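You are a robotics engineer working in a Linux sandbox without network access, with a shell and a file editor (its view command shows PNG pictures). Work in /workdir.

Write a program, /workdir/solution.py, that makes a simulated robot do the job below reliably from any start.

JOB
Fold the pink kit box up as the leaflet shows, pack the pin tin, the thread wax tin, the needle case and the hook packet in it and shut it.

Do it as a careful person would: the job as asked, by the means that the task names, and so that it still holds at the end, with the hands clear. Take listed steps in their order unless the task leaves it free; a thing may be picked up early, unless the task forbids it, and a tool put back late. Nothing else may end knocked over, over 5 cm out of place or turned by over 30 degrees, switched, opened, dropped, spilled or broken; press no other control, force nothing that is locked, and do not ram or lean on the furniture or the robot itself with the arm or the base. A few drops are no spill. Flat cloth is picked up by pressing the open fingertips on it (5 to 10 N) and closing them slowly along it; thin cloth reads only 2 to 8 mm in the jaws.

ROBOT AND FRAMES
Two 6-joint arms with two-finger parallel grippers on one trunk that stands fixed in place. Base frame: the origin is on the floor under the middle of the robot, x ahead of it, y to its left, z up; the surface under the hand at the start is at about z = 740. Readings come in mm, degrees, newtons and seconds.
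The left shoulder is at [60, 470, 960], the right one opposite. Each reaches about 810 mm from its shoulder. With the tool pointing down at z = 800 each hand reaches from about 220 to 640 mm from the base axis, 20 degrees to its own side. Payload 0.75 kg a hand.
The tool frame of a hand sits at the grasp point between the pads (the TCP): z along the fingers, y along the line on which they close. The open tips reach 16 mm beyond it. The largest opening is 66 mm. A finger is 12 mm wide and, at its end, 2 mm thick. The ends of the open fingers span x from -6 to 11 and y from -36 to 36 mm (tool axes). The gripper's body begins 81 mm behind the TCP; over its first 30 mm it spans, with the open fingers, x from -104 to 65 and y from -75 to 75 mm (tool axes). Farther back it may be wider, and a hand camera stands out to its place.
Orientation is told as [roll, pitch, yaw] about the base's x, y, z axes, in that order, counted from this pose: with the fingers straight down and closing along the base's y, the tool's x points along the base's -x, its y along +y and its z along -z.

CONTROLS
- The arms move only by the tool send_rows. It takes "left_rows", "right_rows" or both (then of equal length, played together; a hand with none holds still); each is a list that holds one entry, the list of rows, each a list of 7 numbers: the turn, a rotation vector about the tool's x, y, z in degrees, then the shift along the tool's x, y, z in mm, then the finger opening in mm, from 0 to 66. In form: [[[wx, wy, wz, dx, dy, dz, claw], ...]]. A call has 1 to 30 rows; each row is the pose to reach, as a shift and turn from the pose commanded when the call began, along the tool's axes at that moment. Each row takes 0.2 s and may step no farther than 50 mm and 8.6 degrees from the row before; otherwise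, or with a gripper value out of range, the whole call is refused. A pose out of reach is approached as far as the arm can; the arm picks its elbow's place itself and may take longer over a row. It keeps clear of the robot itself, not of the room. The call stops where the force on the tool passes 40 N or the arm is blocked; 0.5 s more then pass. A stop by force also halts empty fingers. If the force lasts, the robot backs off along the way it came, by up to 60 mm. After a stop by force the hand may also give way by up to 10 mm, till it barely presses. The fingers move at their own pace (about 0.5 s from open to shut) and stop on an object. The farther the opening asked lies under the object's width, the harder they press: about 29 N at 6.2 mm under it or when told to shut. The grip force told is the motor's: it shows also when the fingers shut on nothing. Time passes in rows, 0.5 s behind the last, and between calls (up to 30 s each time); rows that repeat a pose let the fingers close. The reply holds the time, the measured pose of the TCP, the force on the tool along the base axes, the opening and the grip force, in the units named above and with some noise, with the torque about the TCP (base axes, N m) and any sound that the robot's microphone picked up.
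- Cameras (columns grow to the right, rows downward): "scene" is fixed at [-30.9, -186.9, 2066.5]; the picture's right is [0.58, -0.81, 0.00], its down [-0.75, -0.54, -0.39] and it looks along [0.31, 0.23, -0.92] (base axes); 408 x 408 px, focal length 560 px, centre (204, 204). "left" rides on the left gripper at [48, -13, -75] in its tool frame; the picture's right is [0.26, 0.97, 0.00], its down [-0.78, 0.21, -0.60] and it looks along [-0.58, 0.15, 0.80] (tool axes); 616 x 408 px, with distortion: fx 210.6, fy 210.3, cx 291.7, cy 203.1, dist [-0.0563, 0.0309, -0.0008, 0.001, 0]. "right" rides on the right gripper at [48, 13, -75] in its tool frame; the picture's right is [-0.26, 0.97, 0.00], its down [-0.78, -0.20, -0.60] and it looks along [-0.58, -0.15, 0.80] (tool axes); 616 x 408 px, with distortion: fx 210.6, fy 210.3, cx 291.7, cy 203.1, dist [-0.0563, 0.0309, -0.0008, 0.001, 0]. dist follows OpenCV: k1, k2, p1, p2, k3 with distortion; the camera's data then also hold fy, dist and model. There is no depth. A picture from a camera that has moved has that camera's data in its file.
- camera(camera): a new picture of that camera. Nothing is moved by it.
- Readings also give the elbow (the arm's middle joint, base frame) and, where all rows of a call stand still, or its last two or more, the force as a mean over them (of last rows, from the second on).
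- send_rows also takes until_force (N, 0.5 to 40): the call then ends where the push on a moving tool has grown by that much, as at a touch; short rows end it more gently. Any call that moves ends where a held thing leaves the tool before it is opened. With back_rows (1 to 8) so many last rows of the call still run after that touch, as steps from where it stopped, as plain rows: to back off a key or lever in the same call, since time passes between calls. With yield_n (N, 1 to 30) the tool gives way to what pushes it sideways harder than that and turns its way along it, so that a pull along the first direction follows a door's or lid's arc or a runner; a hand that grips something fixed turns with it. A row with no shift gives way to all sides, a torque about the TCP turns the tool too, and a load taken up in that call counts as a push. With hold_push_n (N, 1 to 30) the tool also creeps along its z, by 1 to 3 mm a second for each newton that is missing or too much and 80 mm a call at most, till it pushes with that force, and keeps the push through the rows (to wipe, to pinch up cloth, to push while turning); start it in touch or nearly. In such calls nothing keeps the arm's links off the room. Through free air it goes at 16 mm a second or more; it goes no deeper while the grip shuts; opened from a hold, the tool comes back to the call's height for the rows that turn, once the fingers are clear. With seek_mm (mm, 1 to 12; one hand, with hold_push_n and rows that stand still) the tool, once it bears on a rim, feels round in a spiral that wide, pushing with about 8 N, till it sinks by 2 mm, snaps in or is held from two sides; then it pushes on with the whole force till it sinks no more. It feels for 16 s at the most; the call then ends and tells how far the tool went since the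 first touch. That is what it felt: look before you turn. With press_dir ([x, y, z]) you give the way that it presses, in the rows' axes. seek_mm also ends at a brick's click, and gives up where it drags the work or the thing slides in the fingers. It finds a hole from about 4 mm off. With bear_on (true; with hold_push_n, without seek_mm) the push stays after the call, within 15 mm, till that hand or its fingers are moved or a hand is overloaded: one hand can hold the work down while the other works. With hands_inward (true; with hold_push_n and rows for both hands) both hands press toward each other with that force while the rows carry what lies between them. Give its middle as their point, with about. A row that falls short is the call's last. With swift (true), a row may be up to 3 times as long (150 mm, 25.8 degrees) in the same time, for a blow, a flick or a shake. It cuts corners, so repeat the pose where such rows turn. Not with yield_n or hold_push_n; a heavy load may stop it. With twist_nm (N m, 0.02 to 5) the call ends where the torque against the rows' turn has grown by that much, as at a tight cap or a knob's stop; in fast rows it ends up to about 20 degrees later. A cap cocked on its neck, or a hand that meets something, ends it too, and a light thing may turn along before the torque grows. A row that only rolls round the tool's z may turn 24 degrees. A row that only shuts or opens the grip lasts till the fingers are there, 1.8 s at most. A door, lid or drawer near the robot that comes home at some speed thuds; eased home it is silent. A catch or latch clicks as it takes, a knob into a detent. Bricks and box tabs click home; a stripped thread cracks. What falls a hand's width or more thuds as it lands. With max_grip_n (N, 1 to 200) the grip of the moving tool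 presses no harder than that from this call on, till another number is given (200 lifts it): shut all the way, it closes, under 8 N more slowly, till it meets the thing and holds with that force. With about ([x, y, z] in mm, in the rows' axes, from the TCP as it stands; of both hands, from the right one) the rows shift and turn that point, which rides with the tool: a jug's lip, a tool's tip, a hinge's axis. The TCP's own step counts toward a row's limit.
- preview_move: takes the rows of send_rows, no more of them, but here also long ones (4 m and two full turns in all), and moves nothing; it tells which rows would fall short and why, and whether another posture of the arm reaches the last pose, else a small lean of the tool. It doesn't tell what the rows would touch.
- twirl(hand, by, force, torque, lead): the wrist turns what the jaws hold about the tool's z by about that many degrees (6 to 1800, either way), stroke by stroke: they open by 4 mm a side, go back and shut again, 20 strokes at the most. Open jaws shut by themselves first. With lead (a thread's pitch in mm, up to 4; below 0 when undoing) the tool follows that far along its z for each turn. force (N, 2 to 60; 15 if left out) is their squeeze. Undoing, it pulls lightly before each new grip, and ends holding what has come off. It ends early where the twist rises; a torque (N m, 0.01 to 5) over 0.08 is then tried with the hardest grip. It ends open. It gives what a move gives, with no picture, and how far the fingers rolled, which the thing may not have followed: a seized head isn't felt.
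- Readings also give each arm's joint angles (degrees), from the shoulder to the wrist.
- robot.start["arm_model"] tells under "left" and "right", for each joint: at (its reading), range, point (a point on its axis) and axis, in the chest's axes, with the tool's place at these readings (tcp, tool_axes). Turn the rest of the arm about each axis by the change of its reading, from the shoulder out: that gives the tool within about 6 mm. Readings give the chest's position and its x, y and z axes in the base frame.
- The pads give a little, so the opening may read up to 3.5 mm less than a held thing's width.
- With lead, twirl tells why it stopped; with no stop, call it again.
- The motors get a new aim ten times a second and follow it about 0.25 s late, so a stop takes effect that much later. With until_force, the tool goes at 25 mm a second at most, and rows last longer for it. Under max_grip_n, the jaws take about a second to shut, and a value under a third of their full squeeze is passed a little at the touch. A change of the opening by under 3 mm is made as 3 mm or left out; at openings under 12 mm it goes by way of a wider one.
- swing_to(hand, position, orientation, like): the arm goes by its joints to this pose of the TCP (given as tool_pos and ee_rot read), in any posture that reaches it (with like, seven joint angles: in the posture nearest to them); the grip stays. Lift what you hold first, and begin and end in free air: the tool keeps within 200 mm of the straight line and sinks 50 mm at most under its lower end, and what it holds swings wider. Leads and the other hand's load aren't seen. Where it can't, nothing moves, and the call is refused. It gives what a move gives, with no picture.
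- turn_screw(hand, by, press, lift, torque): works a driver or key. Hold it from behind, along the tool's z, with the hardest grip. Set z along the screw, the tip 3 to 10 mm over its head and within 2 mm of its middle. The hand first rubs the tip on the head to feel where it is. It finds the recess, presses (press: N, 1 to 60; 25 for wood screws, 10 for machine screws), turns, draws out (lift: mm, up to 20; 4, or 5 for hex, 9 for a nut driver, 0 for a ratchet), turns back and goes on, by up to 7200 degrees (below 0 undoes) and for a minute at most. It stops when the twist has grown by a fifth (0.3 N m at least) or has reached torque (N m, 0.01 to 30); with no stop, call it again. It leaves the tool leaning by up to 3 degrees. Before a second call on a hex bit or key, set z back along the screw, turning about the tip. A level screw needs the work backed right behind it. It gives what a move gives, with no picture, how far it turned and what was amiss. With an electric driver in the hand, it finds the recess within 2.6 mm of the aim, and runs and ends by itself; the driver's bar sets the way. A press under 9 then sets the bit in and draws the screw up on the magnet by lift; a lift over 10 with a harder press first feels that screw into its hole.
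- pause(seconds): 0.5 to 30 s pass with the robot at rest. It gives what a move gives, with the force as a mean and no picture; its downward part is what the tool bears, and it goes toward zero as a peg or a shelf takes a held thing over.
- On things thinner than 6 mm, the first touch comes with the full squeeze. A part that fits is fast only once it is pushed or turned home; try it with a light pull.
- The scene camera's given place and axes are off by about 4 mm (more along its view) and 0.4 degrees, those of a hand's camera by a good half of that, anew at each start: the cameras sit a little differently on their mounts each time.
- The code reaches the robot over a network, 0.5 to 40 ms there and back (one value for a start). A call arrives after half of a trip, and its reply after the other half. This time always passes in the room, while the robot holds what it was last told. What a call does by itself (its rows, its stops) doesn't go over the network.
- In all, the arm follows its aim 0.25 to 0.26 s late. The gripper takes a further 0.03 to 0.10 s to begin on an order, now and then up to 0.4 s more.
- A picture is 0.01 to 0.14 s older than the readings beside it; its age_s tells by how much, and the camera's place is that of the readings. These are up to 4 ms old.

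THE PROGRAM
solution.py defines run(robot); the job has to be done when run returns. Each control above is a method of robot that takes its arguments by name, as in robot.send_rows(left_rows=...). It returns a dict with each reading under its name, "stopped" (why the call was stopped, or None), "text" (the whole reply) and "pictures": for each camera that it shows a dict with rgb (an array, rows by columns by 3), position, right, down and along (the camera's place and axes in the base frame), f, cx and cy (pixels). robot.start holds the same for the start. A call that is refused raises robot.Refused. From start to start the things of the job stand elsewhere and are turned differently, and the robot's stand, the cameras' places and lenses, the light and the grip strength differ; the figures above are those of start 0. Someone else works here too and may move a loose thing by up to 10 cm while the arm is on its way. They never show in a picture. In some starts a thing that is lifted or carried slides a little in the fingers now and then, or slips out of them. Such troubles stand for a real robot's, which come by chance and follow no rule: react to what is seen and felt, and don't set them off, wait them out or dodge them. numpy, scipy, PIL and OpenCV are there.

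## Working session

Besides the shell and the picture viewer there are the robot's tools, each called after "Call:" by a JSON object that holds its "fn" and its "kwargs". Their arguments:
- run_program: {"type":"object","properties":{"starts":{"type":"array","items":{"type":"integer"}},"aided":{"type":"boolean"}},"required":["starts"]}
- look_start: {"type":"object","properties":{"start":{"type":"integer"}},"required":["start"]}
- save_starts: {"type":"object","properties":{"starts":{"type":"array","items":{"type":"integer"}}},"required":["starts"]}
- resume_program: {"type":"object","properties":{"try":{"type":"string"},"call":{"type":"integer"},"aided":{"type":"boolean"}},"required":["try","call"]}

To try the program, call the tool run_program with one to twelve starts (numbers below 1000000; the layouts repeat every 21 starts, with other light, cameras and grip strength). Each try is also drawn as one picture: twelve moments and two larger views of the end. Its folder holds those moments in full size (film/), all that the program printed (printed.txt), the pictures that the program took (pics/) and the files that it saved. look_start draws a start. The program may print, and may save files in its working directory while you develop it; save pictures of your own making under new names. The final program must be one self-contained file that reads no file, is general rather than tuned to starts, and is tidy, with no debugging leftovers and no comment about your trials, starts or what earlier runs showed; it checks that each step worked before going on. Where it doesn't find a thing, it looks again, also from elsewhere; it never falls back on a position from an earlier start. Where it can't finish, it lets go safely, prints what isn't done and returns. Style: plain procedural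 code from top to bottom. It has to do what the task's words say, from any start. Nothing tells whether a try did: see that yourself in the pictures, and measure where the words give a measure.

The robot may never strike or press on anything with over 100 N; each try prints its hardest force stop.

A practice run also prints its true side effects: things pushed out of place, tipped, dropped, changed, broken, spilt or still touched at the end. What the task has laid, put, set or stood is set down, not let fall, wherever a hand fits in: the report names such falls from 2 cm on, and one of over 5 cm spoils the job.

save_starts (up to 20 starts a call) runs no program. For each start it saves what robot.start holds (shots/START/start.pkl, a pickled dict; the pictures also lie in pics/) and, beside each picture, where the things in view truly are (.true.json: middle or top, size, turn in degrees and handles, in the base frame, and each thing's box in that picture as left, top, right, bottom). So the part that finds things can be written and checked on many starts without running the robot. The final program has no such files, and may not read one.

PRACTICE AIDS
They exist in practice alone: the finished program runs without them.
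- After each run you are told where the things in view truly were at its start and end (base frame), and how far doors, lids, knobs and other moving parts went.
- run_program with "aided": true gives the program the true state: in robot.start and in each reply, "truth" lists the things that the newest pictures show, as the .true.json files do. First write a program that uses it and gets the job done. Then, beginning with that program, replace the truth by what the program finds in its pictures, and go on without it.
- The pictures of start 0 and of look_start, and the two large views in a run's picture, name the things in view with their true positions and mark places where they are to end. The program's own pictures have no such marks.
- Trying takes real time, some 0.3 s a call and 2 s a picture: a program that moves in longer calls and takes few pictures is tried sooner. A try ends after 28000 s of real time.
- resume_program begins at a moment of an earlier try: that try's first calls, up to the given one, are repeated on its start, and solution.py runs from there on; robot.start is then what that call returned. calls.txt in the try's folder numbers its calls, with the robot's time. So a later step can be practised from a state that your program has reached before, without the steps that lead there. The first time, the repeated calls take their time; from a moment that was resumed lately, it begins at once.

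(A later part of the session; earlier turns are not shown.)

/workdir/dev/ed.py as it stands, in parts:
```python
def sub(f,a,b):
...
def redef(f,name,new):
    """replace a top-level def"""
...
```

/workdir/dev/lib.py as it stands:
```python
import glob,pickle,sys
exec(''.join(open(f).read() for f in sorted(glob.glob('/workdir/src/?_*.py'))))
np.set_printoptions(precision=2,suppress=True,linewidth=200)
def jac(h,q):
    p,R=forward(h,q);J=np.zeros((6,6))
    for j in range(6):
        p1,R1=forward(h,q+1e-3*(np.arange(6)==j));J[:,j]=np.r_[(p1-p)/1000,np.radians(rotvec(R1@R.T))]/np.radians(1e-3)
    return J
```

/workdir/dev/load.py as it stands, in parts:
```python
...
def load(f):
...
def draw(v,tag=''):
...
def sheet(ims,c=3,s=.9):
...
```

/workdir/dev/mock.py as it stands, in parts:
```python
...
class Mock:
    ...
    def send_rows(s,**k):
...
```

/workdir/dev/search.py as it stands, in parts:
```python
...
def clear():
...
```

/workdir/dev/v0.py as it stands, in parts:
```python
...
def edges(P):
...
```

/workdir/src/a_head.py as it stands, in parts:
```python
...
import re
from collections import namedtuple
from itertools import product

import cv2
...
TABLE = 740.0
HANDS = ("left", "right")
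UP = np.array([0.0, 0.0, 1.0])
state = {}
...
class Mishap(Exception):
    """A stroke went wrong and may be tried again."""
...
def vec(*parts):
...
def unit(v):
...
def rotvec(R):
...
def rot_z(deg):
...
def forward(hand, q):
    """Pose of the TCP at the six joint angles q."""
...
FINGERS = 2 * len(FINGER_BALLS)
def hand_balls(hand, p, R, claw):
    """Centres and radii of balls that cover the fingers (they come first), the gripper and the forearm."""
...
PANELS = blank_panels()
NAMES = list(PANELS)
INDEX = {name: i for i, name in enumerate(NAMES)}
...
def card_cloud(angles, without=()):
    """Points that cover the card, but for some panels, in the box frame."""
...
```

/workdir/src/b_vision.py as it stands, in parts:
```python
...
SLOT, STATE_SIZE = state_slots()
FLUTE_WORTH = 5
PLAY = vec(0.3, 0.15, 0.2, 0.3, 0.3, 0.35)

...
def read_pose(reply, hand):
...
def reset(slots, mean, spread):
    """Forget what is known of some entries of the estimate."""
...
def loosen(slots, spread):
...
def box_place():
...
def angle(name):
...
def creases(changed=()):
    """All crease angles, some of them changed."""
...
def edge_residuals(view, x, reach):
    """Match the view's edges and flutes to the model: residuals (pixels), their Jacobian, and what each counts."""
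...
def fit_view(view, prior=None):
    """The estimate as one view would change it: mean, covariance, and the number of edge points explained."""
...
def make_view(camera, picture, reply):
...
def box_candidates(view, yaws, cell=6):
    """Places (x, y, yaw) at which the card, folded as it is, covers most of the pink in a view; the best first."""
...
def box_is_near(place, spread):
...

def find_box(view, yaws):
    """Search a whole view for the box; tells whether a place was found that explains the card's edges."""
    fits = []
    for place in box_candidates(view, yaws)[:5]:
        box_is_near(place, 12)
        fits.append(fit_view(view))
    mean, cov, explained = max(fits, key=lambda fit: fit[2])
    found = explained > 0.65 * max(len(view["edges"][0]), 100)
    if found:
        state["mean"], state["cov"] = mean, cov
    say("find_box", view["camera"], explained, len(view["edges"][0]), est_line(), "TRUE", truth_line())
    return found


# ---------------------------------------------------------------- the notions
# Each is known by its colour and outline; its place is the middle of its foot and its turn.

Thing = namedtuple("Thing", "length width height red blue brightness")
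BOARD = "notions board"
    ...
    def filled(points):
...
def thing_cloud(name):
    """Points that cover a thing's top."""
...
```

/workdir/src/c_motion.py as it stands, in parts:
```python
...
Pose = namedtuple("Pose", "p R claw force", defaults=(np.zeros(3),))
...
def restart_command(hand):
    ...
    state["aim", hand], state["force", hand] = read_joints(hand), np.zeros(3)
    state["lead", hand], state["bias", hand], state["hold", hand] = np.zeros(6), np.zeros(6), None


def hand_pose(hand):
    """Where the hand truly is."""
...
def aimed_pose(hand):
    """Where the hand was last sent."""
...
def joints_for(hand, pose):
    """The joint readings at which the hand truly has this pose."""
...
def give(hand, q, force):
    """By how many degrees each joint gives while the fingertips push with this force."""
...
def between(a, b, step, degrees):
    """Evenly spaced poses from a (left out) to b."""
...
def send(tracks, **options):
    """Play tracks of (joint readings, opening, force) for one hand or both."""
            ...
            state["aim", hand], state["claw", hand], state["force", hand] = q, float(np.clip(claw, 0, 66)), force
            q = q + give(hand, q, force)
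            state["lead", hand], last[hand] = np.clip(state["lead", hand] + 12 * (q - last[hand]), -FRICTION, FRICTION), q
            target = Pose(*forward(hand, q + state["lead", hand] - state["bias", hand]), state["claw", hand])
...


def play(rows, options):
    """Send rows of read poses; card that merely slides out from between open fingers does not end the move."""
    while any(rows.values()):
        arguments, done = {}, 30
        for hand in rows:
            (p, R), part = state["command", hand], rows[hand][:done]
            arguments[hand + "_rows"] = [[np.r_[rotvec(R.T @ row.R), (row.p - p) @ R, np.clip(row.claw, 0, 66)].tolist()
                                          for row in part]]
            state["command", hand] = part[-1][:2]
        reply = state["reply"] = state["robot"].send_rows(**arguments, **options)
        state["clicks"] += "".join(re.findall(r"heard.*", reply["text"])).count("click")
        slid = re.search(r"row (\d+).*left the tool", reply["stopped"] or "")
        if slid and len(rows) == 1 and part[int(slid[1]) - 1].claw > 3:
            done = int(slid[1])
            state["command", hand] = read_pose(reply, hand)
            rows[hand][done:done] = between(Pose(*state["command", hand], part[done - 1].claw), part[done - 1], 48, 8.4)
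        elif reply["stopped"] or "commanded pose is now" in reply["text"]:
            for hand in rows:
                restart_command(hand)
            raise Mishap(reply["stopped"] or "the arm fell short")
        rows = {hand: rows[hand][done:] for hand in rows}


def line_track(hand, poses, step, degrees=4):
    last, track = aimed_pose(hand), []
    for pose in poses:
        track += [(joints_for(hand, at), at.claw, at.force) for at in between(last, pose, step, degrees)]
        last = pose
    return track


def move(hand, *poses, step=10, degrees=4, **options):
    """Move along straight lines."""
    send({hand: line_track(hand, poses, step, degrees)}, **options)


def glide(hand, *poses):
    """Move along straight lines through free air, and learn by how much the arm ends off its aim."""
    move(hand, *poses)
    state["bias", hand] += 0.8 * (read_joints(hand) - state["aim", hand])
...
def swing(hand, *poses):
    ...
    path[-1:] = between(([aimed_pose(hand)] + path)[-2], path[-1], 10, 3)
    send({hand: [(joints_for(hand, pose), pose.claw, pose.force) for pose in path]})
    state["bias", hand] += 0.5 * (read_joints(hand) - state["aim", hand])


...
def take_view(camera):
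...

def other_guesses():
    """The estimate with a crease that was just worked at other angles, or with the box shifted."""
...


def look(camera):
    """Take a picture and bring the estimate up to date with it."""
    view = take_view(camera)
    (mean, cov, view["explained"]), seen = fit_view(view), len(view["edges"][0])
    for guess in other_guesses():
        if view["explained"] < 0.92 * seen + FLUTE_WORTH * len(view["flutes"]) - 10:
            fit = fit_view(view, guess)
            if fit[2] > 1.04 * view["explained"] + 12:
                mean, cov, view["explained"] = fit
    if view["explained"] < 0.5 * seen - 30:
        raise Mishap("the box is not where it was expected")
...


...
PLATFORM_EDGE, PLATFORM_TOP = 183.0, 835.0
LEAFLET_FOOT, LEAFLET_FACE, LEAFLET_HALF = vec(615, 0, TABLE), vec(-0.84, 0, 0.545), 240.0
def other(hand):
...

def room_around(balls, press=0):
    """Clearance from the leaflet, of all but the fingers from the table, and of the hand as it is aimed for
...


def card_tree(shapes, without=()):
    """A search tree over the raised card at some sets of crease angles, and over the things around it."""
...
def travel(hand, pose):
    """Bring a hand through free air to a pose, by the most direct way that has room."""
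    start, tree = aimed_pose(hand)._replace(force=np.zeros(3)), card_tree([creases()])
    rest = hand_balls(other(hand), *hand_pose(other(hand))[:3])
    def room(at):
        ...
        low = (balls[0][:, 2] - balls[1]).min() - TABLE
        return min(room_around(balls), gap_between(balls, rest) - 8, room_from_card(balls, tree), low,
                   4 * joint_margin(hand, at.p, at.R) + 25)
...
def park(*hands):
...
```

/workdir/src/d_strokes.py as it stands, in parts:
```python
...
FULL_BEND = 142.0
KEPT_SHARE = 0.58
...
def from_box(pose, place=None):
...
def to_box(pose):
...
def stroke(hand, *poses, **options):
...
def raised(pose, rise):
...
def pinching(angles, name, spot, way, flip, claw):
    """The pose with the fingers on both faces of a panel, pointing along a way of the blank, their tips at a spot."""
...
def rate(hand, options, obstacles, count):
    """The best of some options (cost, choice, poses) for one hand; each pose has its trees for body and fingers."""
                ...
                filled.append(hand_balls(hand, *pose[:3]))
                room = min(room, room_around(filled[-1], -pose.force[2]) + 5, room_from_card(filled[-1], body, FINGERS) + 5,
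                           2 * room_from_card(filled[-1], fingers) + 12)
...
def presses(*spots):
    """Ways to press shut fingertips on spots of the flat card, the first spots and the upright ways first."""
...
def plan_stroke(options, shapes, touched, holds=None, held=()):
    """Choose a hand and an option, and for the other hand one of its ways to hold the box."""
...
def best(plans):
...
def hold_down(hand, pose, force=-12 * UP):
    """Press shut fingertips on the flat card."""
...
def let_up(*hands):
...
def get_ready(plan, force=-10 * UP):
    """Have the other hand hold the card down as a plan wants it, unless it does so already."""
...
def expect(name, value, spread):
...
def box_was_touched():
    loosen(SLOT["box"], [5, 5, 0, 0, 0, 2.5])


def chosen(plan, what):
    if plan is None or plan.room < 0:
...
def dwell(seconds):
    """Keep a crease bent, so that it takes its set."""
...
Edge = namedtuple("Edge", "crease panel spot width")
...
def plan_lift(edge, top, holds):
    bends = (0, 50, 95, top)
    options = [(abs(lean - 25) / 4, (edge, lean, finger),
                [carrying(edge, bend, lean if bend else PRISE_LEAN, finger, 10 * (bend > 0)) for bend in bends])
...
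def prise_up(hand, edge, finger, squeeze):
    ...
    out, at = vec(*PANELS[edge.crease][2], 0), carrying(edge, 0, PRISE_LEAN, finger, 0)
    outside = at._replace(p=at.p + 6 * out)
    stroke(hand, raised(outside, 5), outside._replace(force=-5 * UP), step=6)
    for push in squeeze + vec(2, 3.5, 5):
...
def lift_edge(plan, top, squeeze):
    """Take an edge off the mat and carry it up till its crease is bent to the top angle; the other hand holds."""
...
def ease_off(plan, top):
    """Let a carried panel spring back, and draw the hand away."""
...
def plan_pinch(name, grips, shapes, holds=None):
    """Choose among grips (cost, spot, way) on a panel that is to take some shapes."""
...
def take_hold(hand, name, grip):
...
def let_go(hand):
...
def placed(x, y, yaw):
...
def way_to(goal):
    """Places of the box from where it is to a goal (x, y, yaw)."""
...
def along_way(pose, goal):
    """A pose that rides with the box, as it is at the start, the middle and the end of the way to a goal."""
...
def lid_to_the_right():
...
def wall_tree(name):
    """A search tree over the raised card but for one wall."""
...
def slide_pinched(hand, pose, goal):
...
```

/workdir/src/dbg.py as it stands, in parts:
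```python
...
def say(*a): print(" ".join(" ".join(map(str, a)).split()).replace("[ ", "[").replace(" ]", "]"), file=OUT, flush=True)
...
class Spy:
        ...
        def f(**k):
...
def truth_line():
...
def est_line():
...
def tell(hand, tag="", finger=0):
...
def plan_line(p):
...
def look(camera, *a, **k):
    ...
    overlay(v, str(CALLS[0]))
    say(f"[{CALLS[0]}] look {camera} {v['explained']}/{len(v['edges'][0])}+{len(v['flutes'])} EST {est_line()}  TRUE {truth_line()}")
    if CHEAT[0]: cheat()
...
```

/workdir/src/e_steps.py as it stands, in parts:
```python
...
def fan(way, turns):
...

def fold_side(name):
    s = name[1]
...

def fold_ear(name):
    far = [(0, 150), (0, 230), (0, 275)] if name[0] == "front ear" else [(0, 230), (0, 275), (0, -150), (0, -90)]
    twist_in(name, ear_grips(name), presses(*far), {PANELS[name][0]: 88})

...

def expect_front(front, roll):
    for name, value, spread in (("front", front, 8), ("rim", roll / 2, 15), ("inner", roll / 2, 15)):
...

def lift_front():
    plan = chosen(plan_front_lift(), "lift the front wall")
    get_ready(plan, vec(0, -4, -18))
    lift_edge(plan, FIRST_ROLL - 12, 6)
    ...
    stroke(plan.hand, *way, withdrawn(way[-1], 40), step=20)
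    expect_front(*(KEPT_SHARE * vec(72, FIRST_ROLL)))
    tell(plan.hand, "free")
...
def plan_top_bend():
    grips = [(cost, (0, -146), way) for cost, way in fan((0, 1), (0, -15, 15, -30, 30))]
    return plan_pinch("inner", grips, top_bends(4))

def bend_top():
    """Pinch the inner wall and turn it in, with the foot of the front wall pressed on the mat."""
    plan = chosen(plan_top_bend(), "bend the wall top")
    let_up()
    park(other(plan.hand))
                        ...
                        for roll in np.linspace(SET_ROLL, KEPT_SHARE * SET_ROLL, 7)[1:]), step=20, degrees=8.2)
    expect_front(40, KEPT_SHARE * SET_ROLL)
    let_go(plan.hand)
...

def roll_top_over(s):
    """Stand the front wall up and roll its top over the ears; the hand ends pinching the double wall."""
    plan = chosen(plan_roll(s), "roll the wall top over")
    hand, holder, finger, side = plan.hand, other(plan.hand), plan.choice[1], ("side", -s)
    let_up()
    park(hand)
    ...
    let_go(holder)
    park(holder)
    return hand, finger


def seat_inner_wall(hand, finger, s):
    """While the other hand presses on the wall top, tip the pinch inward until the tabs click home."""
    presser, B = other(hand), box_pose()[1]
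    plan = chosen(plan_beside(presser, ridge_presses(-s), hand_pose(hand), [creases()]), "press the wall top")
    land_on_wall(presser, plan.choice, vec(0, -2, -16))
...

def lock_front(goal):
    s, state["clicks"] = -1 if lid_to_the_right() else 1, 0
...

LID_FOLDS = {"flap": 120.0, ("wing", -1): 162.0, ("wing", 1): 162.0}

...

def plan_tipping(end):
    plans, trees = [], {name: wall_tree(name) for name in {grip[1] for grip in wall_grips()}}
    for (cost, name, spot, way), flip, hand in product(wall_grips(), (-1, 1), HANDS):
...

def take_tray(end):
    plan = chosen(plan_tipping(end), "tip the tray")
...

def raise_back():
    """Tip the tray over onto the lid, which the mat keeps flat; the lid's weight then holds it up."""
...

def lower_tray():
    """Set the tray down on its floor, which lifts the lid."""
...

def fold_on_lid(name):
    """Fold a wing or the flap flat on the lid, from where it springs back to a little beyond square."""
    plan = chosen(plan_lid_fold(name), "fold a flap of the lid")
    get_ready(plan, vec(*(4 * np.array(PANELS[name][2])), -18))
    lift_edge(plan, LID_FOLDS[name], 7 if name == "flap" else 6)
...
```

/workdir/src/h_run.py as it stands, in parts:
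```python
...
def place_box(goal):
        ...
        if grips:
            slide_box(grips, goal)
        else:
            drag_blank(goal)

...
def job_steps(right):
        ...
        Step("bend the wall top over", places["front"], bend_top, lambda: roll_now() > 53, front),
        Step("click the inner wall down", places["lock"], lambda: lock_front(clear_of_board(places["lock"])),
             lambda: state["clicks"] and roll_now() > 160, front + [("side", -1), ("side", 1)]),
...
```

```bash
cd /workdir; for s in 3 8; do awk '/===== pack the pin tin 0/,/===== shut/' runs/058_start$s/dbg.txt | grep "thing\|in hand\|MISHAP\|PLAN\|packed\|shut" | cut -c1-120; done; cat dev/search.py | head -70
```

```text
take hold of the box PLAN 25/25 l (('side', -1), ((-112, -25), array([1., 0.]), -1))
pick up the pin tin PLAN 25/25 l (0, 0, 0)
thing pin tin 1.83 [503. 333. 748.] 0 TRUE [508.0, 331.0, 757.0] -83.0
[451] shut l tip[-324.7 -35. 10.2] err[1.8 -1. -2.7] F5 w48.7 g11.3 (370,32,1,-120)
in hand 1.5986778 [3.1 0.6 0.] 29.85752646915634
thing pin tin 1.66 [361. 77. 742.8] 0 TRUE [366.0, 74.0, 752.0] -113.0
packed? pin tin [-59.4 -51.9] [-9.4 -1.9]
pick up the thread wax tin PLAN 25/25 l (0, 0, 0)
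thing thread wax tin 1.91 [512. 253. 748.] 0 TRUE [517.0, 252.0, 757.0] -83.0
[466] shut l tip[-263.4 13.3 12.] err[-0.7 -0.9 -1.] F9 w42.7 g11.3 (370,32,1,-120)
in hand 1.6539242 [0. 0. 0.] 30.078401109470718
thing thread wax tin 1.82 [329. 20. 742.8] 0 TRUE [332.0, 18.0, 752.0] -113.0
packed? thread wax tin [9.2 -48.3] [53.2 -4.3]
pick up the needle case PLAN 25/25 l (0, 180, 0)
thing needle case 1.74 [433. 285. 748.] 102.0 TRUE [438.0, 283.0, 757.0] -79.0
[481] shut l tip[-250. -71.7 11.9] err[-0.1 -0.4 -1.1] F10 w27.4 g11.8 (370,32,1,-120)
in hand 0.93413943 [0.9 0.5 0.] 0.0
thing needle case 1.66 [411. 53. 742.8] 58.5 TRUE [414.0, 50.0, 752.0] -122.0
packed? needle case [-80.7 15.] [4.9 44.9]
pick up the hook packet PLAN 20/25 l (0, 180, -15)
thing hook packet 1.92 [360. 277. 748.] 91.5 TRUE [366.0, 275.0, 757.0] -88.0
[496] shut l tip[-203.6 -126.7 12.7] err[0.7 -0.6 -0.3] F4 w38.8 g11.9 (370,32,1,-120)
in hand 1.3928424 [-0.5 0.9 0.] 0.0
thing hook packet 1.75 [368. -20. 742.8] 60.0 TRUE [372.0, -23.0, 752.0] -120.0
packed? hook packet [13.1 9.1] [78.2 49.3]
===== shut the lid 0
take hold of the box PLAN 25/25 l (('side', -1), ((-112, -25), array([1., 0.]), -1))
pick up the pin tin PLAN 25/25 l (0, 0, 0)
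thing pin tin 1.85 [509. 331. 748.] 0 TRUE [511.0, 331.0, 757.0] -89.0
[440] shut l tip[-328.6 -27.5 9.4] err[1.5 -1. -3.6] F5 w49.0 g9.8 (364,32,1,-121)
in hand 1.5606884 [6.2 1.2 0.] 29.706469365512703
thing pin tin 1.73 [358. 72. 742.8] 0 TRUE [359.0, 70.0, 752.0] -118.0
packed? pin tin [-55.5 -50.1] [-5.5 -0.1]
pick up the thread wax tin PLAN 25/25 l (0, 0, 0)
thing thread wax tin 1.93 [511. 252. 748.] 0 TRUE [513.0, 251.0, 757.0] -89.0
[455] shut l tip[-264.1 14.9 8.9] err[-0.7 -0.5 -4.] F6 w43.0 g10.4 (364,32,1,-121)
in hand 1.6481493 [3.1 0.6 0.] 30.152065633128615
thing thread wax tin 1.73 [325. 21. 742.8] 0 TRUE [326.0, 17.0, 752.0] -119.0
packed? thread wax tin [10.9 -49.2] [54.9 -5.2]
pick up the needle case PLAN 25/25 l (0, 180, 0)
thing needle case 1.06 [493. 304. 748.] 97.5 TRUE [500.0, 303.0, 757.0] -94.0
MISHAP the needle case is not where it was expected
thing needle case 1.8 [496. 304. 748.] 85.5 TRUE [500.0, 303.0, 757.0] -94.0
pick up the needle case PLAN 25/25 l (0, 180, 0)
thing needle case 1.79 [498. 304. 748.] 85.5 TRUE [500.0, 303.0, 757.0] -94.0
[480] shut l tip[-299. -23.9 10.5] err[0.6 -1.5 -2.5] F4 w27.4 g9.1 (364,32,1,-121)
in hand 0.84538716 [3.1 0.6 0.] 0.0
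thing needle case 1.57 [405. 52. 742.8] 60.0 TRUE [407.0, 51.0, 752.0] -121.0
packed? needle case [-79.5 13.1] [5.7 41.7]
pick up the hook packet PLAN 20/25 l (0, 180, -15)
thing hook packet 1.93 [362. 289. 748.] 87.0 TRUE [364.0, 287.0, 757.0] -94.0
[495] shut l tip[-215.3 -128.4 12.6] err[2.9 0.4 -0.4] F5 w38.8 g10.7 (364,32,1,-121)
in hand 1.0305449 [4. 1.1 0.] -3.0
thing hook packet 1.5 [359. -20. 742.8] 61.5 TRUE [360.0, -23.0, 752.0] -121.0
packed? hook packet [15.2 3.8] [81.5 45.9]
===== shut the lid 0
exec(open('/workdir/dev/plan1.py').read())
def say(*a): pass
TRUTH={}
def board(y=283,yaw=12):
    state["things"]={BOARD:(vec(455,y,740),yaw)}
    for n,(d,a) in {"pin tin":((68,40),0),"thread wax tin":((70,-40),0),"needle case":((-5,0),90),"hook packet":((-78,0),90)}.items():
        state["things"][n]=(vec(455,y,748)+rot_z(yaw)@vec(*d,0),yaw+a)
board()
def clear():
    b,B=box_pose(); c=card_cloud(creases())@B.T+b; low=c[c[:,2]<770]
    return round(cKDTree(thing_cloud(BOARD)[:,:2]).query(low[:,:2])[0].min()), round(c[c[:,2]<835,0].min()), round(((c-LEAFLET_FOOT)@LEAFLET_FACE)[abs(c[:,1])<240].min()), round(c[:,1].min())
S0={};S1=lambda s:{("side",s):82};S2={("side",1):82,("side",-1):82}
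EARS={**S2,**{(e,s):82 for e in("front ear","back ear") for s in(-1,1)}}
LIFTED={**EARS,"front":40,"rim":25,"inner":18};BENT={**EARS,"front":40,"rim":25,"inner":40}
TRAY={**{k:90 for k in EARS},"front":90,"rim":85,"inner":95}
def room(p): return -99 if p is None else round(p.room)
def worth(p): return -99 if p is None else round(p.worth)
SS=[1]
def roll_room():
    return best(plan_roll(s) for s in (-1,1))
def stages(n):
    """n: near side sign"""
    ears=[("front ear",-n),("front ear",n),("back ear",n),("back ear",-n)]
    def side(s):
        name="side",s
        return best([plan_lift(Edge(name, name, (s * 144.4, y), 136.6), FULL_BEND, presses((0, y), (-s * 40, y), (-s * 70, y))) for y in (0, -40, 40)])
    def ear(name):
        far = [(0, 150), (0, 230), (0, 275)] if name[0] == "front ear" else [(0, 230), (0, 275), (0, -150), (0, -90)]
        return plan_pinch(name, ear_grips(name), [creases({PANELS[name][0]:88,name:b}) for b in np.linspace(0,142,4)], presses(*far))
    def allears():
        out=[]
        for e in ears:
            out.append(ear(e)); state['mean'][SLOT['creases'][INDEX[e]]]=82
        return out
    def front():
        a=plan_front_lift(); setc(LIFTED); return [a,plan_top_bend()]
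    def ridge():
        s=SS[0]; out=[]
        for hand in ["right" if n<0 else "left"]:
            out.append(best(plan_beside(other(hand), ridge_presses(-s), from_box(squeezing(s,f,0)), [creases()]) if joint_margin(hand,*from_box(squeezing(s,f,0))[:2])>0 and joint_margin(hand,*from_box(squeezing(s,f,-24))[:2])>0 else None for f in (-1,1)))
        return out
    return {"near":({},lambda:[side(n)]),"far":(S1(n),lambda:[side(-n)]),"ears":(S2,allears),"front":(EARS,front),"roll":(BENT,lambda:[plan_roll(SS[0])]),"ridge":(TRAY,ridge)}
def ev(a):
    n,st,pl=a; put(*pl); state["base"]="floor"; c,f=stages(n)[st]; setc(c); c0=clear()
    return f"{n} {st} {pl} clear{c0} "+" ".join("-" if p is None else f"{worth(p)}/{room(p)}{p.hand[0]}" for p in f())
def many(L):
    from multiprocessing import Pool
    with Pool(2) as P:
        for r in P.imap(ev,L): print(r,flush=True)
def around(n,st,pl,d=12,a=4): return [(n,st,tuple(np.array(pl)+e)) for e in [(0,0,0),(d,0,0),(-d,0,0),(0,d,0),(0,-d,0),(0,0,a),(0,0,-a)]]
np.set_printoptions(legacy="1.25")

def ev2(a):
    n,st,pl=a; put(*pl); state["base"]="floor"; c,f=stages(n)[st]; setc(c); c0=clear()
    if c0[1]<190 or c0[2]<3: return -99,c0
    return min(worth(p) for p in f()),c0
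def grid(n,st,xs,ys,yaws):
    from multiprocessing import Pool
    L=[(n,st,p) for p in product(xs,ys,yaws)]
    with Pool(2) as P: R=dict(zip([l[2] for l in L],P.map(ev2,L)))
    print(n,st,"cols: yaw",yaws,"x",list(xs))
    for y in ys: print("%5d"%y," | ".join(" ".join("%3d"%max(-9,R[x,y,a][0]) for x in xs) for a in yaws)," board",[R[xs[len(xs)//2],y,a][1][0] for a in yaws],flush=True)
```

```bash
cd /workdir; cat > dev/views.py <<'E'
"""offline access to the dumped looks"""
exec(open('/workdir/dev/load.py').read())
TN = {"floor": "", "front": " front wall", "rim": " wall top", "inner": " inner wall", "back": " back wall", "lid": " lid", "flap": " lid flap"}
for s_, n_ in ((-1, " left"), (1, " right")):
    TN.update({("side", s_): n_ + " side", ("front ear", s_): n_ + " front ear", ("back ear", s_): n_ + " back ear", ("wing", s_): n_ + " lid wing"})
def open_view(f):
    pre,cam,pic,read,T,step=pickle.load(open(f,'rb')); state.clear(); state.update(pre)
    pic['rgb']=cv2.imdecode(pic['rgb'],1)
    reply=None if cam=='scene' else {cam+'_tool_pos':read[0],cam+'_ee_rot':Rotation.from_matrix(read[1]@np.diag([-1.,1,-1])).as_euler('xyz',degrees=True)}
    return make_view(cam,pic,reply),T,step
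def true_creases(T): return {n:T['pink kit box'+TN[n]]['now'] for n in NAMES[1:] if 'pink kit box'+TN[n] in T}
def pmap(f,L):
    from multiprocessing import Pool
    with Pool(2) as P: return P.map(f,L)
E
cat > /tmp/t.py <<'E'
exec(open('/workdir/dev/views.py').read())
def one(f):
    v,T,step=open_view(f); x,cov,n=fit_view(v); r,J,c=edge_residuals(v,x,9)
    e=int(((abs(r)<1.5)&(c==1)).sum()); fl=int(((abs(r)<1.5)&(c>1)).sum())
    return f[5:],step,v['camera'],e,len(v['edges'][0]),fl,len(v['flutes'])
R=pmap(one,sorted(glob.glob('runs/058_start[23568]/v_*.pkl')))
sh=np.array([r[3]/max(r[4],1) for r in R]); print(len(R),np.percentile(sh,[2,5,10,25,50]))
for r in R:
    if r[3]<0.8*r[4]-10: print(r)
E
time OMP_NUM_THREADS=1 python3 /tmp/t.py
```

```text
440 [0.05 0.52 0.83 0.93 0.97]
('058_start3/v_316.pkl', 9, 'scene', 153, 466, 5, 69)
('058_start3/v_319.pkl', 9, 'scene', 360, 471, 12, 62)
('058_start3/v_321.pkl', 9, 'left', 45, 179, 11, 31)
('058_start3/v_327.pkl', 9, 'left', 28, 138, 22, 34)
('058_start3/v_329.pkl', 9, 'left', 51, 182, 26, 36)
('058_start3/v_335.pkl', 9, 'left', 87, 184, 21, 31)
('058_start3/v_346.pkl', 9, 'scene', 285, 550, 15, 63)
('058_start3/v_348.pkl', 9, 'scene', 368, 553, 18, 62)
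('058_start3/v_361.pkl', 10, 'right', 252, 427, 1, 16)
('058_start3/v_372.pkl', 10, 'left', 138, 238, 1, 37)
('058_start3/v_526.pkl', 18, 'left', 425, 615, 1, 28)
('058_start5/v_310.pkl', 9, 'scene', 151, 445, 10, 63)
('058_start5/v_312.pkl', 10, 'left', 29, 493, 9, 24)
('058_start5/v_316.pkl', 10, 'scene', 253, 445, 17, 58)
('058_start5/v_318.pkl', 10, 'left', 145, 432, 3, 29)
('058_start5/v_322.pkl', 10, 'scene', 256, 445, 17, 63)
('058_start5/v_324.pkl', 10, 'left', 137, 425, 4, 27)
('058_start5/v_328.pkl', 10, 'scene', 257, 445, 17, 63)
('058_start5/v_330.pkl', 10, 'left', 154, 426, 3, 26)
('058_start8/v_319.pkl', 9, 'scene', 67, 294, 10, 81)
('058_start8/v_321.pkl', 9, 'scene', 215, 292, 20, 81)
('058_start8/v_323.pkl', 9, 'left', 41, 160, 24, 41)
('058_start8/v_329.pkl', 9, 'left', 36, 190, 31, 47)
('058_start8/v_525.pkl', 18, 'left', 302, 423, 8, 73)
real	0m20.700s
user	0m39.702s
sys	0m0.859s
```

```bash
cd /workdir; cat > dev/show.py <<'E'
"""show.py run/v_NNN ... : fit and draw"""
exec(open('/workdir/dev/views.py').read())
ims=[]
for a in sys.argv[1:]:
    r,n=a.split('/'); v,T,step=open_view(glob.glob(f'runs/*{r}/v_{int(n):03d}.pkl')[-1] if r[0]=='_' else f'runs/{r}/v_{int(n):03d}.pkl')
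    state['mean'],state['cov'],e=fit_view(v)[:3]; ims.append(draw(v,a))
    print(a,e,{k:(round(angle(k)),round(t)) for k,t in true_creases(T).items() if abs(angle(k)-t)>3})
sheet(ims,2 if len(ims)<5 else 3,.9 if len(ims)<5 else .7)
E
python3 dev/show.py 058_start3/361 058_start3/372 058_start8/525 058_start3/526
```

```text
058_start3/361 254 {'rim': (87, 83), 'inner': (87, 96), 'lid': (0, 3), ('back ear', -1): (82, 86), ('back ear', 1): (81, 85)}
058_start3/372 146 {'flap': (11, 37), ('back ear', -1): (82, 86), ('side', 1): (92, 89), ('back ear', 1): (81, 85)}
058_start8/525 345 {'rim': (89, 85), 'inner': (90, 94), 'back': (91, 87), ('back ear', 1): (81, 89)}
058_start3/526 430 {'rim': (88, 83), 'inner': (87, 96), 'lid': (90, 76), 'flap': (88, 72), ('back ear', 1): (81, 90)}
```

View /workdir/view/a.png

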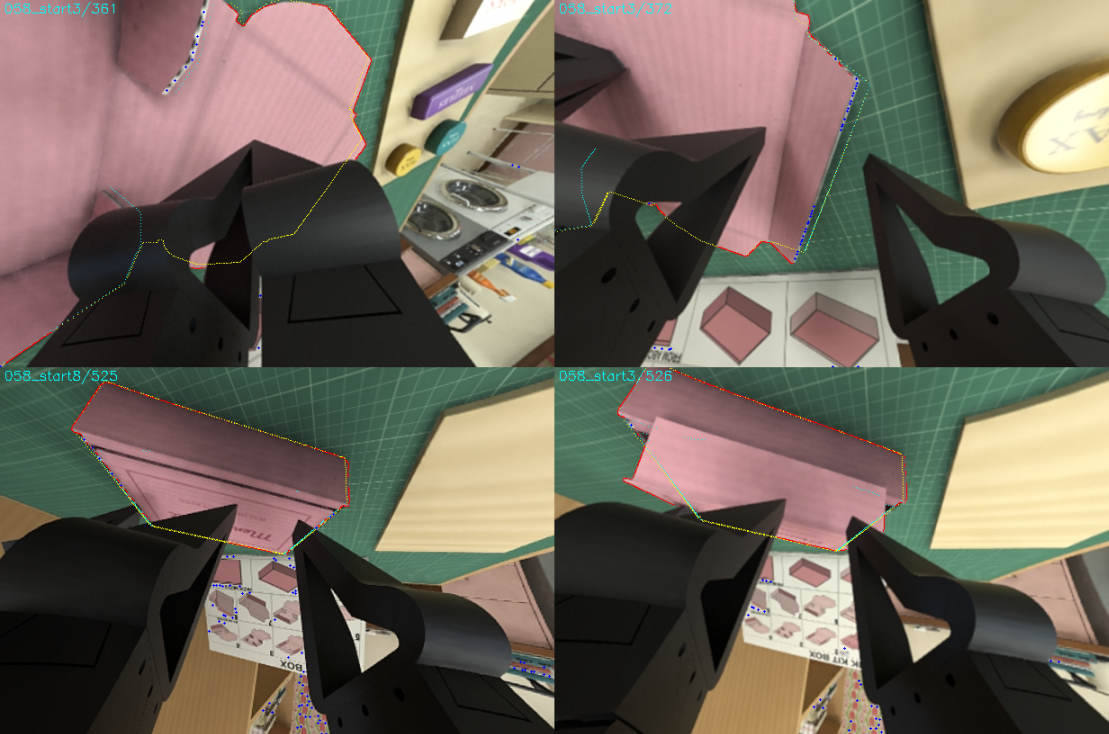

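```bash
cd /workdir; mkdir -p bak; cp -r src bak/src_058; cat > /tmp/e.py <<'E'
exec(open('/workdir/dev/ed.py').read())
# ---- vision
redef('b','fit_view','''
def fit_view(view, prior=None, cov=None):
    """The estimate, or a guess in its place, as one view would change it."""
    prior, information = state["mean"] if prior is None else prior, np.linalg.inv(state["cov"] if cov is None else cov)
    x = prior.copy()
    for scale in (16, 10, 6, 4, 2.5, 1.5, 1, 1):
        residual, J, counts = edge_residuals(view, x, 3 * scale + 6)
        weight = counts / (1 + (residual / scale) ** 2) ** 2 / (10 * scale ** 2)
        H = information + J.T @ (J * weight[:, None])
        x -= np.linalg.solve(H, J.T @ (weight * residual) + information @ (x - prior))
    matched = counts[abs(residual) < 1.5]
    return Fit(x, np.linalg.inv(H), state["base"], matched.sum(), ((matched == 1).sum() + 40) / (len(view["edges"][0]) + 40))


def other_guesses():
    """The estimate with a crease that was just worked at other angles, or with the box shifted."""
    mean, cov, place = state["mean"], state["cov"], SLOT["box"][[0, 1, 5]]
    spread = np.sqrt(np.diag(cov))
    for i in SLOT["creases"][spread[SLOT["creases"]] > 4]:
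        yield from ((np.where(np.arange(STATE_SIZE) == i, bend, mean), cov) for bend in (2, 30, 60, 90) if abs(bend - mean[i]) > 12)
    wide = cov.copy()
    wide[place, place] += [64, 64, 9]
    yield mean, wide
    for i in place:
        yield from ((mean + shift * wide[i] / np.sqrt(wide[i, i]), wide) for shift in (-2, 2))


def best_fit(view):
    """The fit of the estimate to a view, unless another guess explains clearly more."""
    fit = fit_view(view)
    for guess in other_guesses():
        if fit.worth > 0.92 * len(view["edges"][0]) + FLUTE_WORTH * len(view["flutes"]) - 10:
            break
        rival = fit_view(view, *guess)
        if rival.worth > 1.04 * fit.worth + 12:
            fit = rival
    return fit


def adopt(fit):
    state["mean"], state["cov"], state["base"] = fit[:3]
''')
sub('b','FLUTE_WORTH = 5\n','Fit = namedtuple("Fit", "mean cov base worth share")\nFLUTE_WORTH = 5\n')
redef('b','find_box','''
def find_box(view, yaws):
    """Search a whole view for the box, which may lie on its floor or its lid once the back wall is folded;
    tells whether a place was found that explains the card's edges."""
    before, fits = Fit(state["mean"].copy(), state["cov"].copy(), state["base"], 0, 0), []
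    for state["base"] in ("floor", "back") if state["clicks"] else ("floor",):
        places = []
        for place in box_candidates(view, yaws)[:5]:
            box_is_near(place, 12)
            places.append(fit_view(view))
        box_is_near(max(places, key=lambda fit: fit.worth).mean[SLOT["box"][[0, 1, 5]]], 8)
        fits += [*places, best_fit(view)]
    fit = max(fits, key=lambda fit: fit.worth)
    found = fit.share > 0.75 and fit.worth > 100
    adopt(fit if found else before)
    say("find_box", view["camera"], found, fit.base, [(round(f.worth), round(f.share, 2)) for f in fits[5::6]], len(view["edges"][0]), est_line(), "TRUE", truth_line())
    return found
''')
# ---- motion
redef('c','other_guesses','')
redef('c','look','''
def look(camera):
    """Take a picture and bring the estimate up to date with it."""
    view = take_view(camera)
    view["fit"] = best_fit(view)
    if view["fit"].share < 0.62:
        raise Mishap("the box does not look as expected")
    adopt(view["fit"])
    return view
''')
sub('c','''np.zeros(6), np.zeros(6), None
''','''np.zeros(6), np.zeros(6), None
    state["strained", hand] = False
''')
sub('c','''            q = q + give(hand, q, force)
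            state["lead"''','''            state["strained", hand] |= force.any()
            q = q + give(hand, q, force)
            state["lead"''')
redef('c','play','''
def play(rows, options):
    """Send rows of read poses; card that merely slides out from between open fingers does not end the move."""
    while any(rows.values()):
        arguments, done = {}, 30
        for hand in rows:
            (p, R), part = state["command", hand], rows[hand][:done]
            arguments[hand + "_rows"] = [[np.r_[rotvec(R.T @ row.R), (row.p - p) @ R, np.clip(row.claw, 0, 66)].tolist()
                                          for row in part]]
            state["command", hand] = part[-1][:2]
        reply = state["reply"] = state["robot"].send_rows(**arguments, **options)
        state["clicks"] += "".join(re.findall(r"heard.*", reply["text"])).count("click")
        slid = re.search(r"row (\\d+).*left the tool", reply["stopped"] or "")
        short = re.search(r"out of reach.*?row (\\d+)", reply["text"])
        if slid and len(rows) == 1 and part[int(slid[1]) - 1].claw > 3:
            done = int(slid[1])
            state["command", hand] = read_pose(reply, hand)
            rows[hand][done:done] = between(Pose(*state["command", hand], part[done - 1].claw), part[done - 1], 48, 8.4)
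        elif reply["stopped"] or short:
            for hand in rows:
                restart_command(hand)
                state["strained", hand] = True
                if not reply["stopped"]:
                    state["command", hand] = rows[hand][int(short[1]) - 1][:2]
            raise Mishap(reply["stopped"] or "the arm fell short")
        rows = {hand: rows[hand][done:] for hand in rows}


def renew_command(hand):
    """Rows count from the arm's last command, which may creep under strain: state it anew, in free air."""
    p, R = state["command", hand]
    orientation = Rotation.from_matrix(R @ np.diag([-1.0, 1.0, -1.0])).as_euler("xyz", degrees=True)
    drift = read_pose(state["reply"], hand)
    with suppress(state["robot"].Refused):
        state["reply"] = state["robot"].swing_to(hand=hand, position=p.tolist(), orientation=orientation.tolist(),
                                                 like=state["reply"][hand + "_joint angles"])
        state["strained", hand] = False
    say("drift", hand, read_pose(state["reply"], hand)[0] - drift[0], state["strained", hand]) if state["strained", hand] or np.linalg.norm(read_pose(state["reply"], hand)[0] - drift[0]) > 2.5 else None
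''')
sub('a','from collections import namedtuple\n','from collections import namedtuple\nfrom contextlib import suppress\n')
sub('c','''for pose in path]})
    state["bias", hand] += 0.5''','''for pose in path]})
    state["bias", hand] += 0.5''')
redef('c','room_around','''
def room_from_platform(balls):
    c, r = balls
    return (np.hypot(np.maximum(c[:, 0] - PLATFORM_EDGE, 0), np.maximum(c[:, 2] - PLATFORM_TOP, 0)) - r).min()


def room_around(hand, pose, balls):
    """Clearance from the leaflet, of all but the fingers from the table, and from the robot's platform,
    which the arm also avoids with its command."""
    (c, r), room = balls, room_from_platform(balls)
    if room < 50 + 3 * np.linalg.norm(pose.force):
        q = joints_for(hand, pose)
        room = min(room, room_from_platform(hand_balls(hand, *forward(hand, q + give(hand, q, pose.force)), pose.claw)))
    leaflet = np.maximum((c - LEAFLET_FOOT) @ LEAFLET_FACE, abs(c[:, 1]) - LEAFLET_HALF) - r
    return min(room, leaflet.min(), (c[:, 2] - r)[FINGERS:].min() - TABLE)
''')
sub('c','return min(room_around(balls), gap','return min(room_around(hand, at, balls), gap')
sub('c','''    start, tree = aimed_pose(hand)._replace''','''    if state["strained", hand]:
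        renew_command(hand)
    start, tree = aimed_pose(hand)._replace''')
sub('d','room_around(filled[-1], -pose.force[2]) + 5','room_around(hand, pose, filled[-1]) + 5')
sub('d','''    loosen(SLOT["box"], [5, 5, 0, 0, 0, 2.5])
''','''    loosen(SLOT["box"], [5, 5, 0, 0, 0, 2.5])
    bent = SLOT["creases"][(creases() > 15) | (np.arange(len(NAMES)) == INDEX["lid"]) & (angle("back") > 15)]
    loosen(bent, np.sqrt(np.maximum(4 - state["cov"][bent, bent], 0)))
''')
sub('d','''    outside = at._replace(p=at.p + 6 * out)
    stroke(hand, raised(outside, 5), outside''','''    outside = at._replace(p=at.p + 8 * out)
    glide(hand, from_box(raised(outside, 12)))
    stroke(hand, raised(outside, 5), outside''')
sub('d','''    bends = (0, 50, 95, top)
''','''    bends = (0, 20, 50, 95, top)
''')
sub('dbg','''{v['explained']}/{len(v['edges'][0])}+{len(v['flutes'])}''','''{v['fit'].share:.2f}/{len(v['edges'][0])}''')
E
python3 /tmp/e.py; cat dev/plan1.py; grep -n "turns\b" src/e_steps.py | head
```

```text
exec(open('/workdir/dev/lib.py').read())
import time
class Rb: pass
r=Rb(); r.start=pickle.load(open('/workdir/shots/9/start.pkl','rb')); begin(r)
def put(x,y,yaw): state['mean'][SLOT['box']]=[x,y,0,0,0,yaw]
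def setc(d): state['mean'][SLOT['creases']]=0; state['mean'][SLOT['creases']]=creases(d)
def show(p):
    if p is None: return '-'
    h='' if p.hold is None else ' hold '+str(p.hold) if not isinstance(p.hold, Pose) else ' hold %s l%.0f'%((p.hold.p+p.hold.R@TIP)[:2].round().astype(int),np.degrees(np.arccos(-p.hold.R[2,2])))
    return '%.0f/%.0f %s %s%s'%(p.worth,p.room,p.hand[0],p.choice,h)
def extent():
    b,B=box_pose(); c=card_cloud(creases())@B.T+b; return c.min(0)[:2].round().astype(int),c.max(0)[:2].round().astype(int)
5:def fan(way, turns):
6:    return [(abs(deg) / 5, (rot_z(deg) @ vec(*way, 0))[:2]) for deg in turns]
269:    turns = (0, -15, 15, -30, 30, -45, 45, -55, 55)
270:    return ([(cost / 2, ("side", s), (s * 112, y), way) for s in (-1, 1) for y in (-25, 0, 25) for cost, way in fan((-s, 0), turns)]
271:            + [(4 + cost / 2, "front", (x, -88), way) for x in (-45, 0, 45) for cost, way in fan((0, 1), turns)])Traceback (most recent call last):
  File "/tmp/e.py", line 147, in <module>
    sub('d','room_around(filled[-1], -pose.force[2]) + 5','room_around(hand, pose, filled[-1]) + 5')
    ~~~^^^^^^^^^^^^^^^^^^^^^^^^^^^^^^^^^^^^^^^^^^^^^^^^^^^^^^^^^^^^^^^^^^^^^^^^^^^^^^^^^^^^^^^^^^^^^
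  File "<string>", line 3, in sub
AssertionError: ('/workdir/src/dbg.py', 'room_around(filled[-1], -pose.force[2]) + 5', 0)
```

```bash
cd /workdir; python3 - <<'E'
s=open('/tmp/e.py').read()
s=s[:s.index('# ---- vision')]+s[s.index("sub('d','room_around(filled"):].replace("sub('d',","sub('d_',")
exec(s)
E
cat > /tmp/e.py <<'E'
exec(open('/workdir/dev/ed.py').read())
redef('d_','twist_in','')
redef('d_','clear_of_board','''
def clear_of_things(goal):
    """A goal, shifted to the right until the card there keeps off the board and the notions outside the box."""
    goal, card = vec(*goal), card_cloud(creases())
    things = cKDTree(np.vstack([thing_cloud(name)[:, :2] for name in state["things"] if not is_packed(name)] + [(0, 2000)]))
    card = (card[card[:, 2] < 30] @ rot_z(goal[2]).T)[:, :2]
    for _ in range(30):
        goal[1] -= 3 * (things.query(card + goal[:2])[0].min() < 12)
    return goal


def room_for_card(goal):
    """Clearance of the card at a goal from the robot's platform and from the leaflet."""
    b, B = placed(*goal)
    card = card_cloud(creases()) @ B.T + b
    leaflet = np.maximum((card - LEAFLET_FOOT) @ LEAFLET_FACE, abs(card[:, 1]) - LEAFLET_HALF)
    return min(room_from_platform((card, 0)), leaflet.min())
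''')
redef('d_','drag_blank','''
def plan_drag(goal):
    """A press on either end of the flat blank for either hand."""
    ends = [(0, 200), (0, 260)], [(0, -30), (0, -95), (0, -150)]
    tree, plans = card_tree([creases()]), []
    for hand, spots in zip(HANDS, ends[::-1] if lid_to_the_right() else ends):
        options = [(cost, pose, along_way(pressed, goal)) for cost, pose, (pressed,) in presses(*spots)(hand)]
        plans += rate(hand, options, [(tree, tree)] * 3, 1)
    return plans[0]._replace(room=min(plan.room for plan in plans), hold=plans[1].choice) if len(plans) == 2 else None


def drag_blank(plan, goal):
    """Press the fingertips of both hands on the flat blank and draw it over the mat toward a goal."""
    holds = {"left": plan.choice, "right": plan.hold}
    for hand in HANDS:
        hold_down(hand, holds[hand], -9 * UP)
    way = way_to(goal)
    push = 4 * unit(np.r_[(way[-1] - way[0])[:2], 1e-6]) - 9 * UP
    send({hand: [(joints_for(hand, from_box(holds[hand], placed(*place))), 0, push) for place in way] for hand in HANDS})
    let_up()
    box_is_near(0.8 * way[-1] + 0.2 * way[0], 6 + np.linalg.norm(way[-1] - way[0]) / 6)
    look("right")
    look("left")
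''')
redef('d_','slide_box','''
def slide_box(plan, goal):
    """Pinch a raised wall and slide the box to a goal."""
    park(other(plan.hand))
    take_hold(plan.hand, *plan.choice)
    slide_pinched(plan.hand, pinching(creases(), plan.choice[0], *plan.choice[1], 0), goal)
    let_go(plan.hand)
    look(plan.hand)
''')
redef('d_','chosen','''
def room_of(plan):
    return -10 if plan is None else plan.room


def chosen(plan):
    if room_of(plan) < 0:
        raise Mishap("the hands have no room")
    say(plan_line(plan))
    return plan
''')
# ---- steps
redef('e','fold_side','''
def plan_side(name):
    s = name[1]
    return best(plan_lift(Edge(name, name, (s * 144.4, y), 136.6), FULL_BEND, presses((0, y), (-s * 40, y), (-s * 70, y)))
                for y in (0, -40, 40))


def fold_side(name, plan):
    get_ready(plan, vec(4 * name[1], 0, -18))
    lift_edge(plan, FULL_BEND, 6)
    tell(plan.hand, "bent")
    dwell(5)
    ease_off(plan, FULL_BEND)
    look(plan.hand)
''')
redef('e','ear_grips','''
def ear_shapes(name, start, end, n):
    return [creases({PANELS[name][0]: 88, name: bend}) for bend in np.linspace(start, end, n)]


def plan_ear(name):
    s, end = name[1], PANELS[name][2][1]
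    grips = [(cost, (s * 124, end * 102), way) for cost, way in fan((-s, 0), (0, -15, 15, -30, 30))]
    far = [(0, 150), (0, 230), (0, 275)] if name[0] == "front ear" else [(0, 230), (0, 275), (0, -150), (0, -90)]
    return plan_pinch(name, grips, ear_shapes(name, angle(name), FULL_BEND, 4), presses(*far))
''')
redef('e','fold_ear','''
def fold_ear(name, plan):
    """Pinch an ear and turn it far in, from where it springs back to about square."""
    hand, rest = plan.hand, KEPT_SHARE * FULL_BEND
    get_ready(plan)
    take_hold(hand, name, plan.choice)
    there, back = ear_shapes(name, angle(name), FULL_BEND, 19), ear_shapes(name, FULL_BEND, rest, 9)
    stroke(hand, *(pinching(shape, name, *plan.choice, 0) for shape in there), step=20, degrees=8.2)
    tell(hand, "twisted")
    dwell(4)
    expect(name, rest, 8)
    stroke(hand, *(pinching(shape, name, *plan.choice, 0) for shape in back + [creases()]), step=20, degrees=8.2)
    box_was_touched()
    let_go(hand)
    look(hand)
''')
redef('e','expect_front','''
def expect_front(front, roll, spread, rim_share):
    """The roll is known better than how the wall top's two creases share it."""
    expect("front", front, spread)
    pair = SLOT["creases"][[INDEX["rim"], INDEX["inner"]]]
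    reset(pair, [roll * rim_share, roll * (1 - rim_share)], spread)
    state["cov"][np.ix_(pair, pair)] += 100 * np.array([[1, -1], [-1, 1]])
    box_was_touched()
''')
sub('e','''def lift_front():
    plan = chosen(plan_front_lift(), "lift the front wall")
''','''def lift_front(plan):
''')
sub('e','expect_front(*(KEPT_SHARE * vec(72, FIRST_ROLL)))','expect_front(43, 27, 5, 0.25)')
sub('e','''def bend_top():
    """Pinch the inner wall and turn it in, with the foot of the front wall pressed on the mat."""
    plan = chosen(plan_top_bend(), "bend the wall top")
''','''def bend_top(plan):
    """Pinch the inner wall and turn it in, with the foot of the front wall pressed on the mat."""
''')
sub('e','expect_front(40, KEPT_SHARE * SET_ROLL)','expect_front(37, 60, 4, 0.15)')
sub('e','''    grips = [(cost, (0, -146), way) for cost, way in fan((0, 1), (0, -15, 15, -30, 30))]''','''    grips = [(cost + abs(x) / 10, (x, -146), way) for x in (0, -35, 35) for cost, way in fan((0, 1), (0, -15, 15, -30, 30, -42, 42))]''')
sub('e','''def roll_top_over(s):
    """Stand the front wall up and roll its top over the ears; the hand ends pinching the double wall."""
    plan = chosen(plan_roll(s), "roll the wall top over")
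    hand, holder, finger, side = plan.hand, other(plan.hand), plan.choice[1], ("side", -s)
''','''def roll_top_over(plan):
    """Stand the front wall up and roll its top over the ears; the hand ends pinching the double wall."""
    (s, finger), hand, holder = plan.choice, plan.hand, other(plan.hand)
    side = "side", -s
''')
sub('e','''    park(holder)
    return hand, finger
''','''    park(holder)
''')
sub('e','''def seat_inner_wall(hand, finger, s):''','''def seat_inner_wall(hand, s, finger):''')
sub('e','''hand_pose(hand), [creases()]), "press the wall top")''','''hand_pose(hand), [creases()]))''')
redef('e','lock_front','''
def lock_front(plan):
    goal, state["clicks"] = box_place(), 0
    roll_top_over(plan)
    slide_pinched(plan.hand, to_box(hand_pose(plan.hand))._replace(claw=0, force=-UP), goal)
    seat_inner_wall(plan.hand, *plan.choice)
    expect_front(90, 180, 3, 0.47)
    look(plan.hand)
    park()
    look("scene")
''')
redef('e','plan_tipping','''
def plan_tipping(end, holds=None):
    """A grip on one of the tray's walls by which to turn it about the back crease to an end angle."""
    shapes = [creases({"back": bend}) for bend in np.linspace(angle("back"), end, 4)]
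    options = {}
    for (cost, name, spot, way), flip in product(wall_grips(), (-1, 1)):
        options.setdefault(name, []).append(
            (cost, (name, (spot, way, flip)), [pinching(shape, name, spot, way, flip, 20) for shape in shapes]))
    return best(plan_stroke(options[name], shapes, wall_parts(name), holds) for name in options)
''')
redef('d_','wall_tree','''
def wall_parts(name):
    return ["front", "rim", "inner", ("front ear", -1), ("front ear", 1)] if name == "front" else [name]
''')
sub('d_','{name: wall_tree(name) for name in','{name: card_tree([creases()], wall_parts(name)) for name in')
redef('e','take_tray','''
def plan_back():
    return plan_tipping(TIPPED, presses((0, 235), (-55, 235), (55, 235), (0, 275), (-55, 275), (55, 275)))
''')
sub('e','LID_FOLDS = {','TIPPED, TILTED = 100.0, 40.0\nLID_FOLDS = {')
redef('e','raise_back','''
def raise_back(plan):
    """Hold the lid down and tip the tray over onto it; the lid's weight then keeps the tray tilted."""
    get_ready(plan)
    take_hold(plan.hand, *plan.choice)
    poses = tipped(*plan.choice, np.linspace(angle("back"), TIPPED, 14))
    stroke(plan.hand, *(pose._replace(force=-UP * min(4, 2 * k)) for k, pose in enumerate(poses)), step=30, degrees=8.2)
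    tell(plan.hand, "tipped")
    dwell(4)
    stroke(plan.hand, *tipped(*plan.choice, np.linspace(TIPPED, TILTED, 9)), step=30, degrees=8.2)
    expect("back", TILTED, 8)
    box_was_touched()
    let_go(plan.hand)
    let_up()
    park()
    look("scene")
''')
redef('e','lower_tray','''
def lower_tray(plan):
    """Set the tray down on its floor, which lifts the lid."""
    let_up()
    park(other(plan.hand))
    take_hold(plan.hand, *plan.choice)
    stroke(plan.hand, *tipped(*plan.choice, np.linspace(angle("back"), 0, 8)), step=30, degrees=8.2)
    state["base"] = "floor"
    expect("back", angle("back"), 6)
    box_was_touched()
    let_go(plan.hand)
    park()
    look("scene")
''')
sub('e','''def fold_on_lid(name):
    """Fold a wing or the flap flat on the lid, from where it springs back to a little beyond square."""
    plan = chosen(plan_lid_fold(name), "fold a flap of the lid")
''','''def fold_on_lid(name, plan):
    """Fold a wing or the flap far over the lid. A wing springs back to beyond square, the flap to short of it."""
''')
E
python3 /tmp/e.py; sed -n '/^def tipped/,/^def lower_tray/p' src/e_steps.py | head -30
```

```text
def tipped(name, grip, bends, claw=0):
    return [pinching(creases({"back": bend}), name, *grip, claw) for bend in bends]


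def plan_tipping(end, holds=None):
    """A grip on one of the tray's walls by which to turn it about the back crease to an end angle."""
    shapes = [creases({"back": bend}) for bend in np.linspace(angle("back"), end, 4)]
    options = {}
    for (cost, name, spot, way), flip in product(wall_grips(), (-1, 1)):
        options.setdefault(name, []).append(
            (cost, (name, (spot, way, flip)), [pinching(shape, name, spot, way, flip, 20) for shape in shapes]))
    return best(plan_stroke(options[name], shapes, wall_parts(name), holds) for name in options)


def plan_back():
    return plan_tipping(TIPPED, presses((0, 235), (-55, 235), (55, 235), (0, 275), (-55, 275), (55, 275)))


def raise_back(plan):
    """Hold the lid down and tip the tray over onto it; the lid's weight then keeps the tray tilted."""
    get_ready(plan)
    take_hold(plan.hand, *plan.choice)
    poses = tipped(*plan.choice, np.linspace(angle("back"), TIPPED, 14))
    stroke(plan.hand, *(pose._replace(force=-UP * min(4, 2 * k)) for k, pose in enumerate(poses)), step=30, degrees=8.2)
    tell(plan.hand, "tipped")
    dwell(4)
    stroke(plan.hand, *tipped(*plan.choice, np.linspace(TIPPED, TILTED, 9)), step=30, degrees=8.2)
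    expect("back", TILTED, 8)
    box_was_touched()
    let_go(plan.hand)
```

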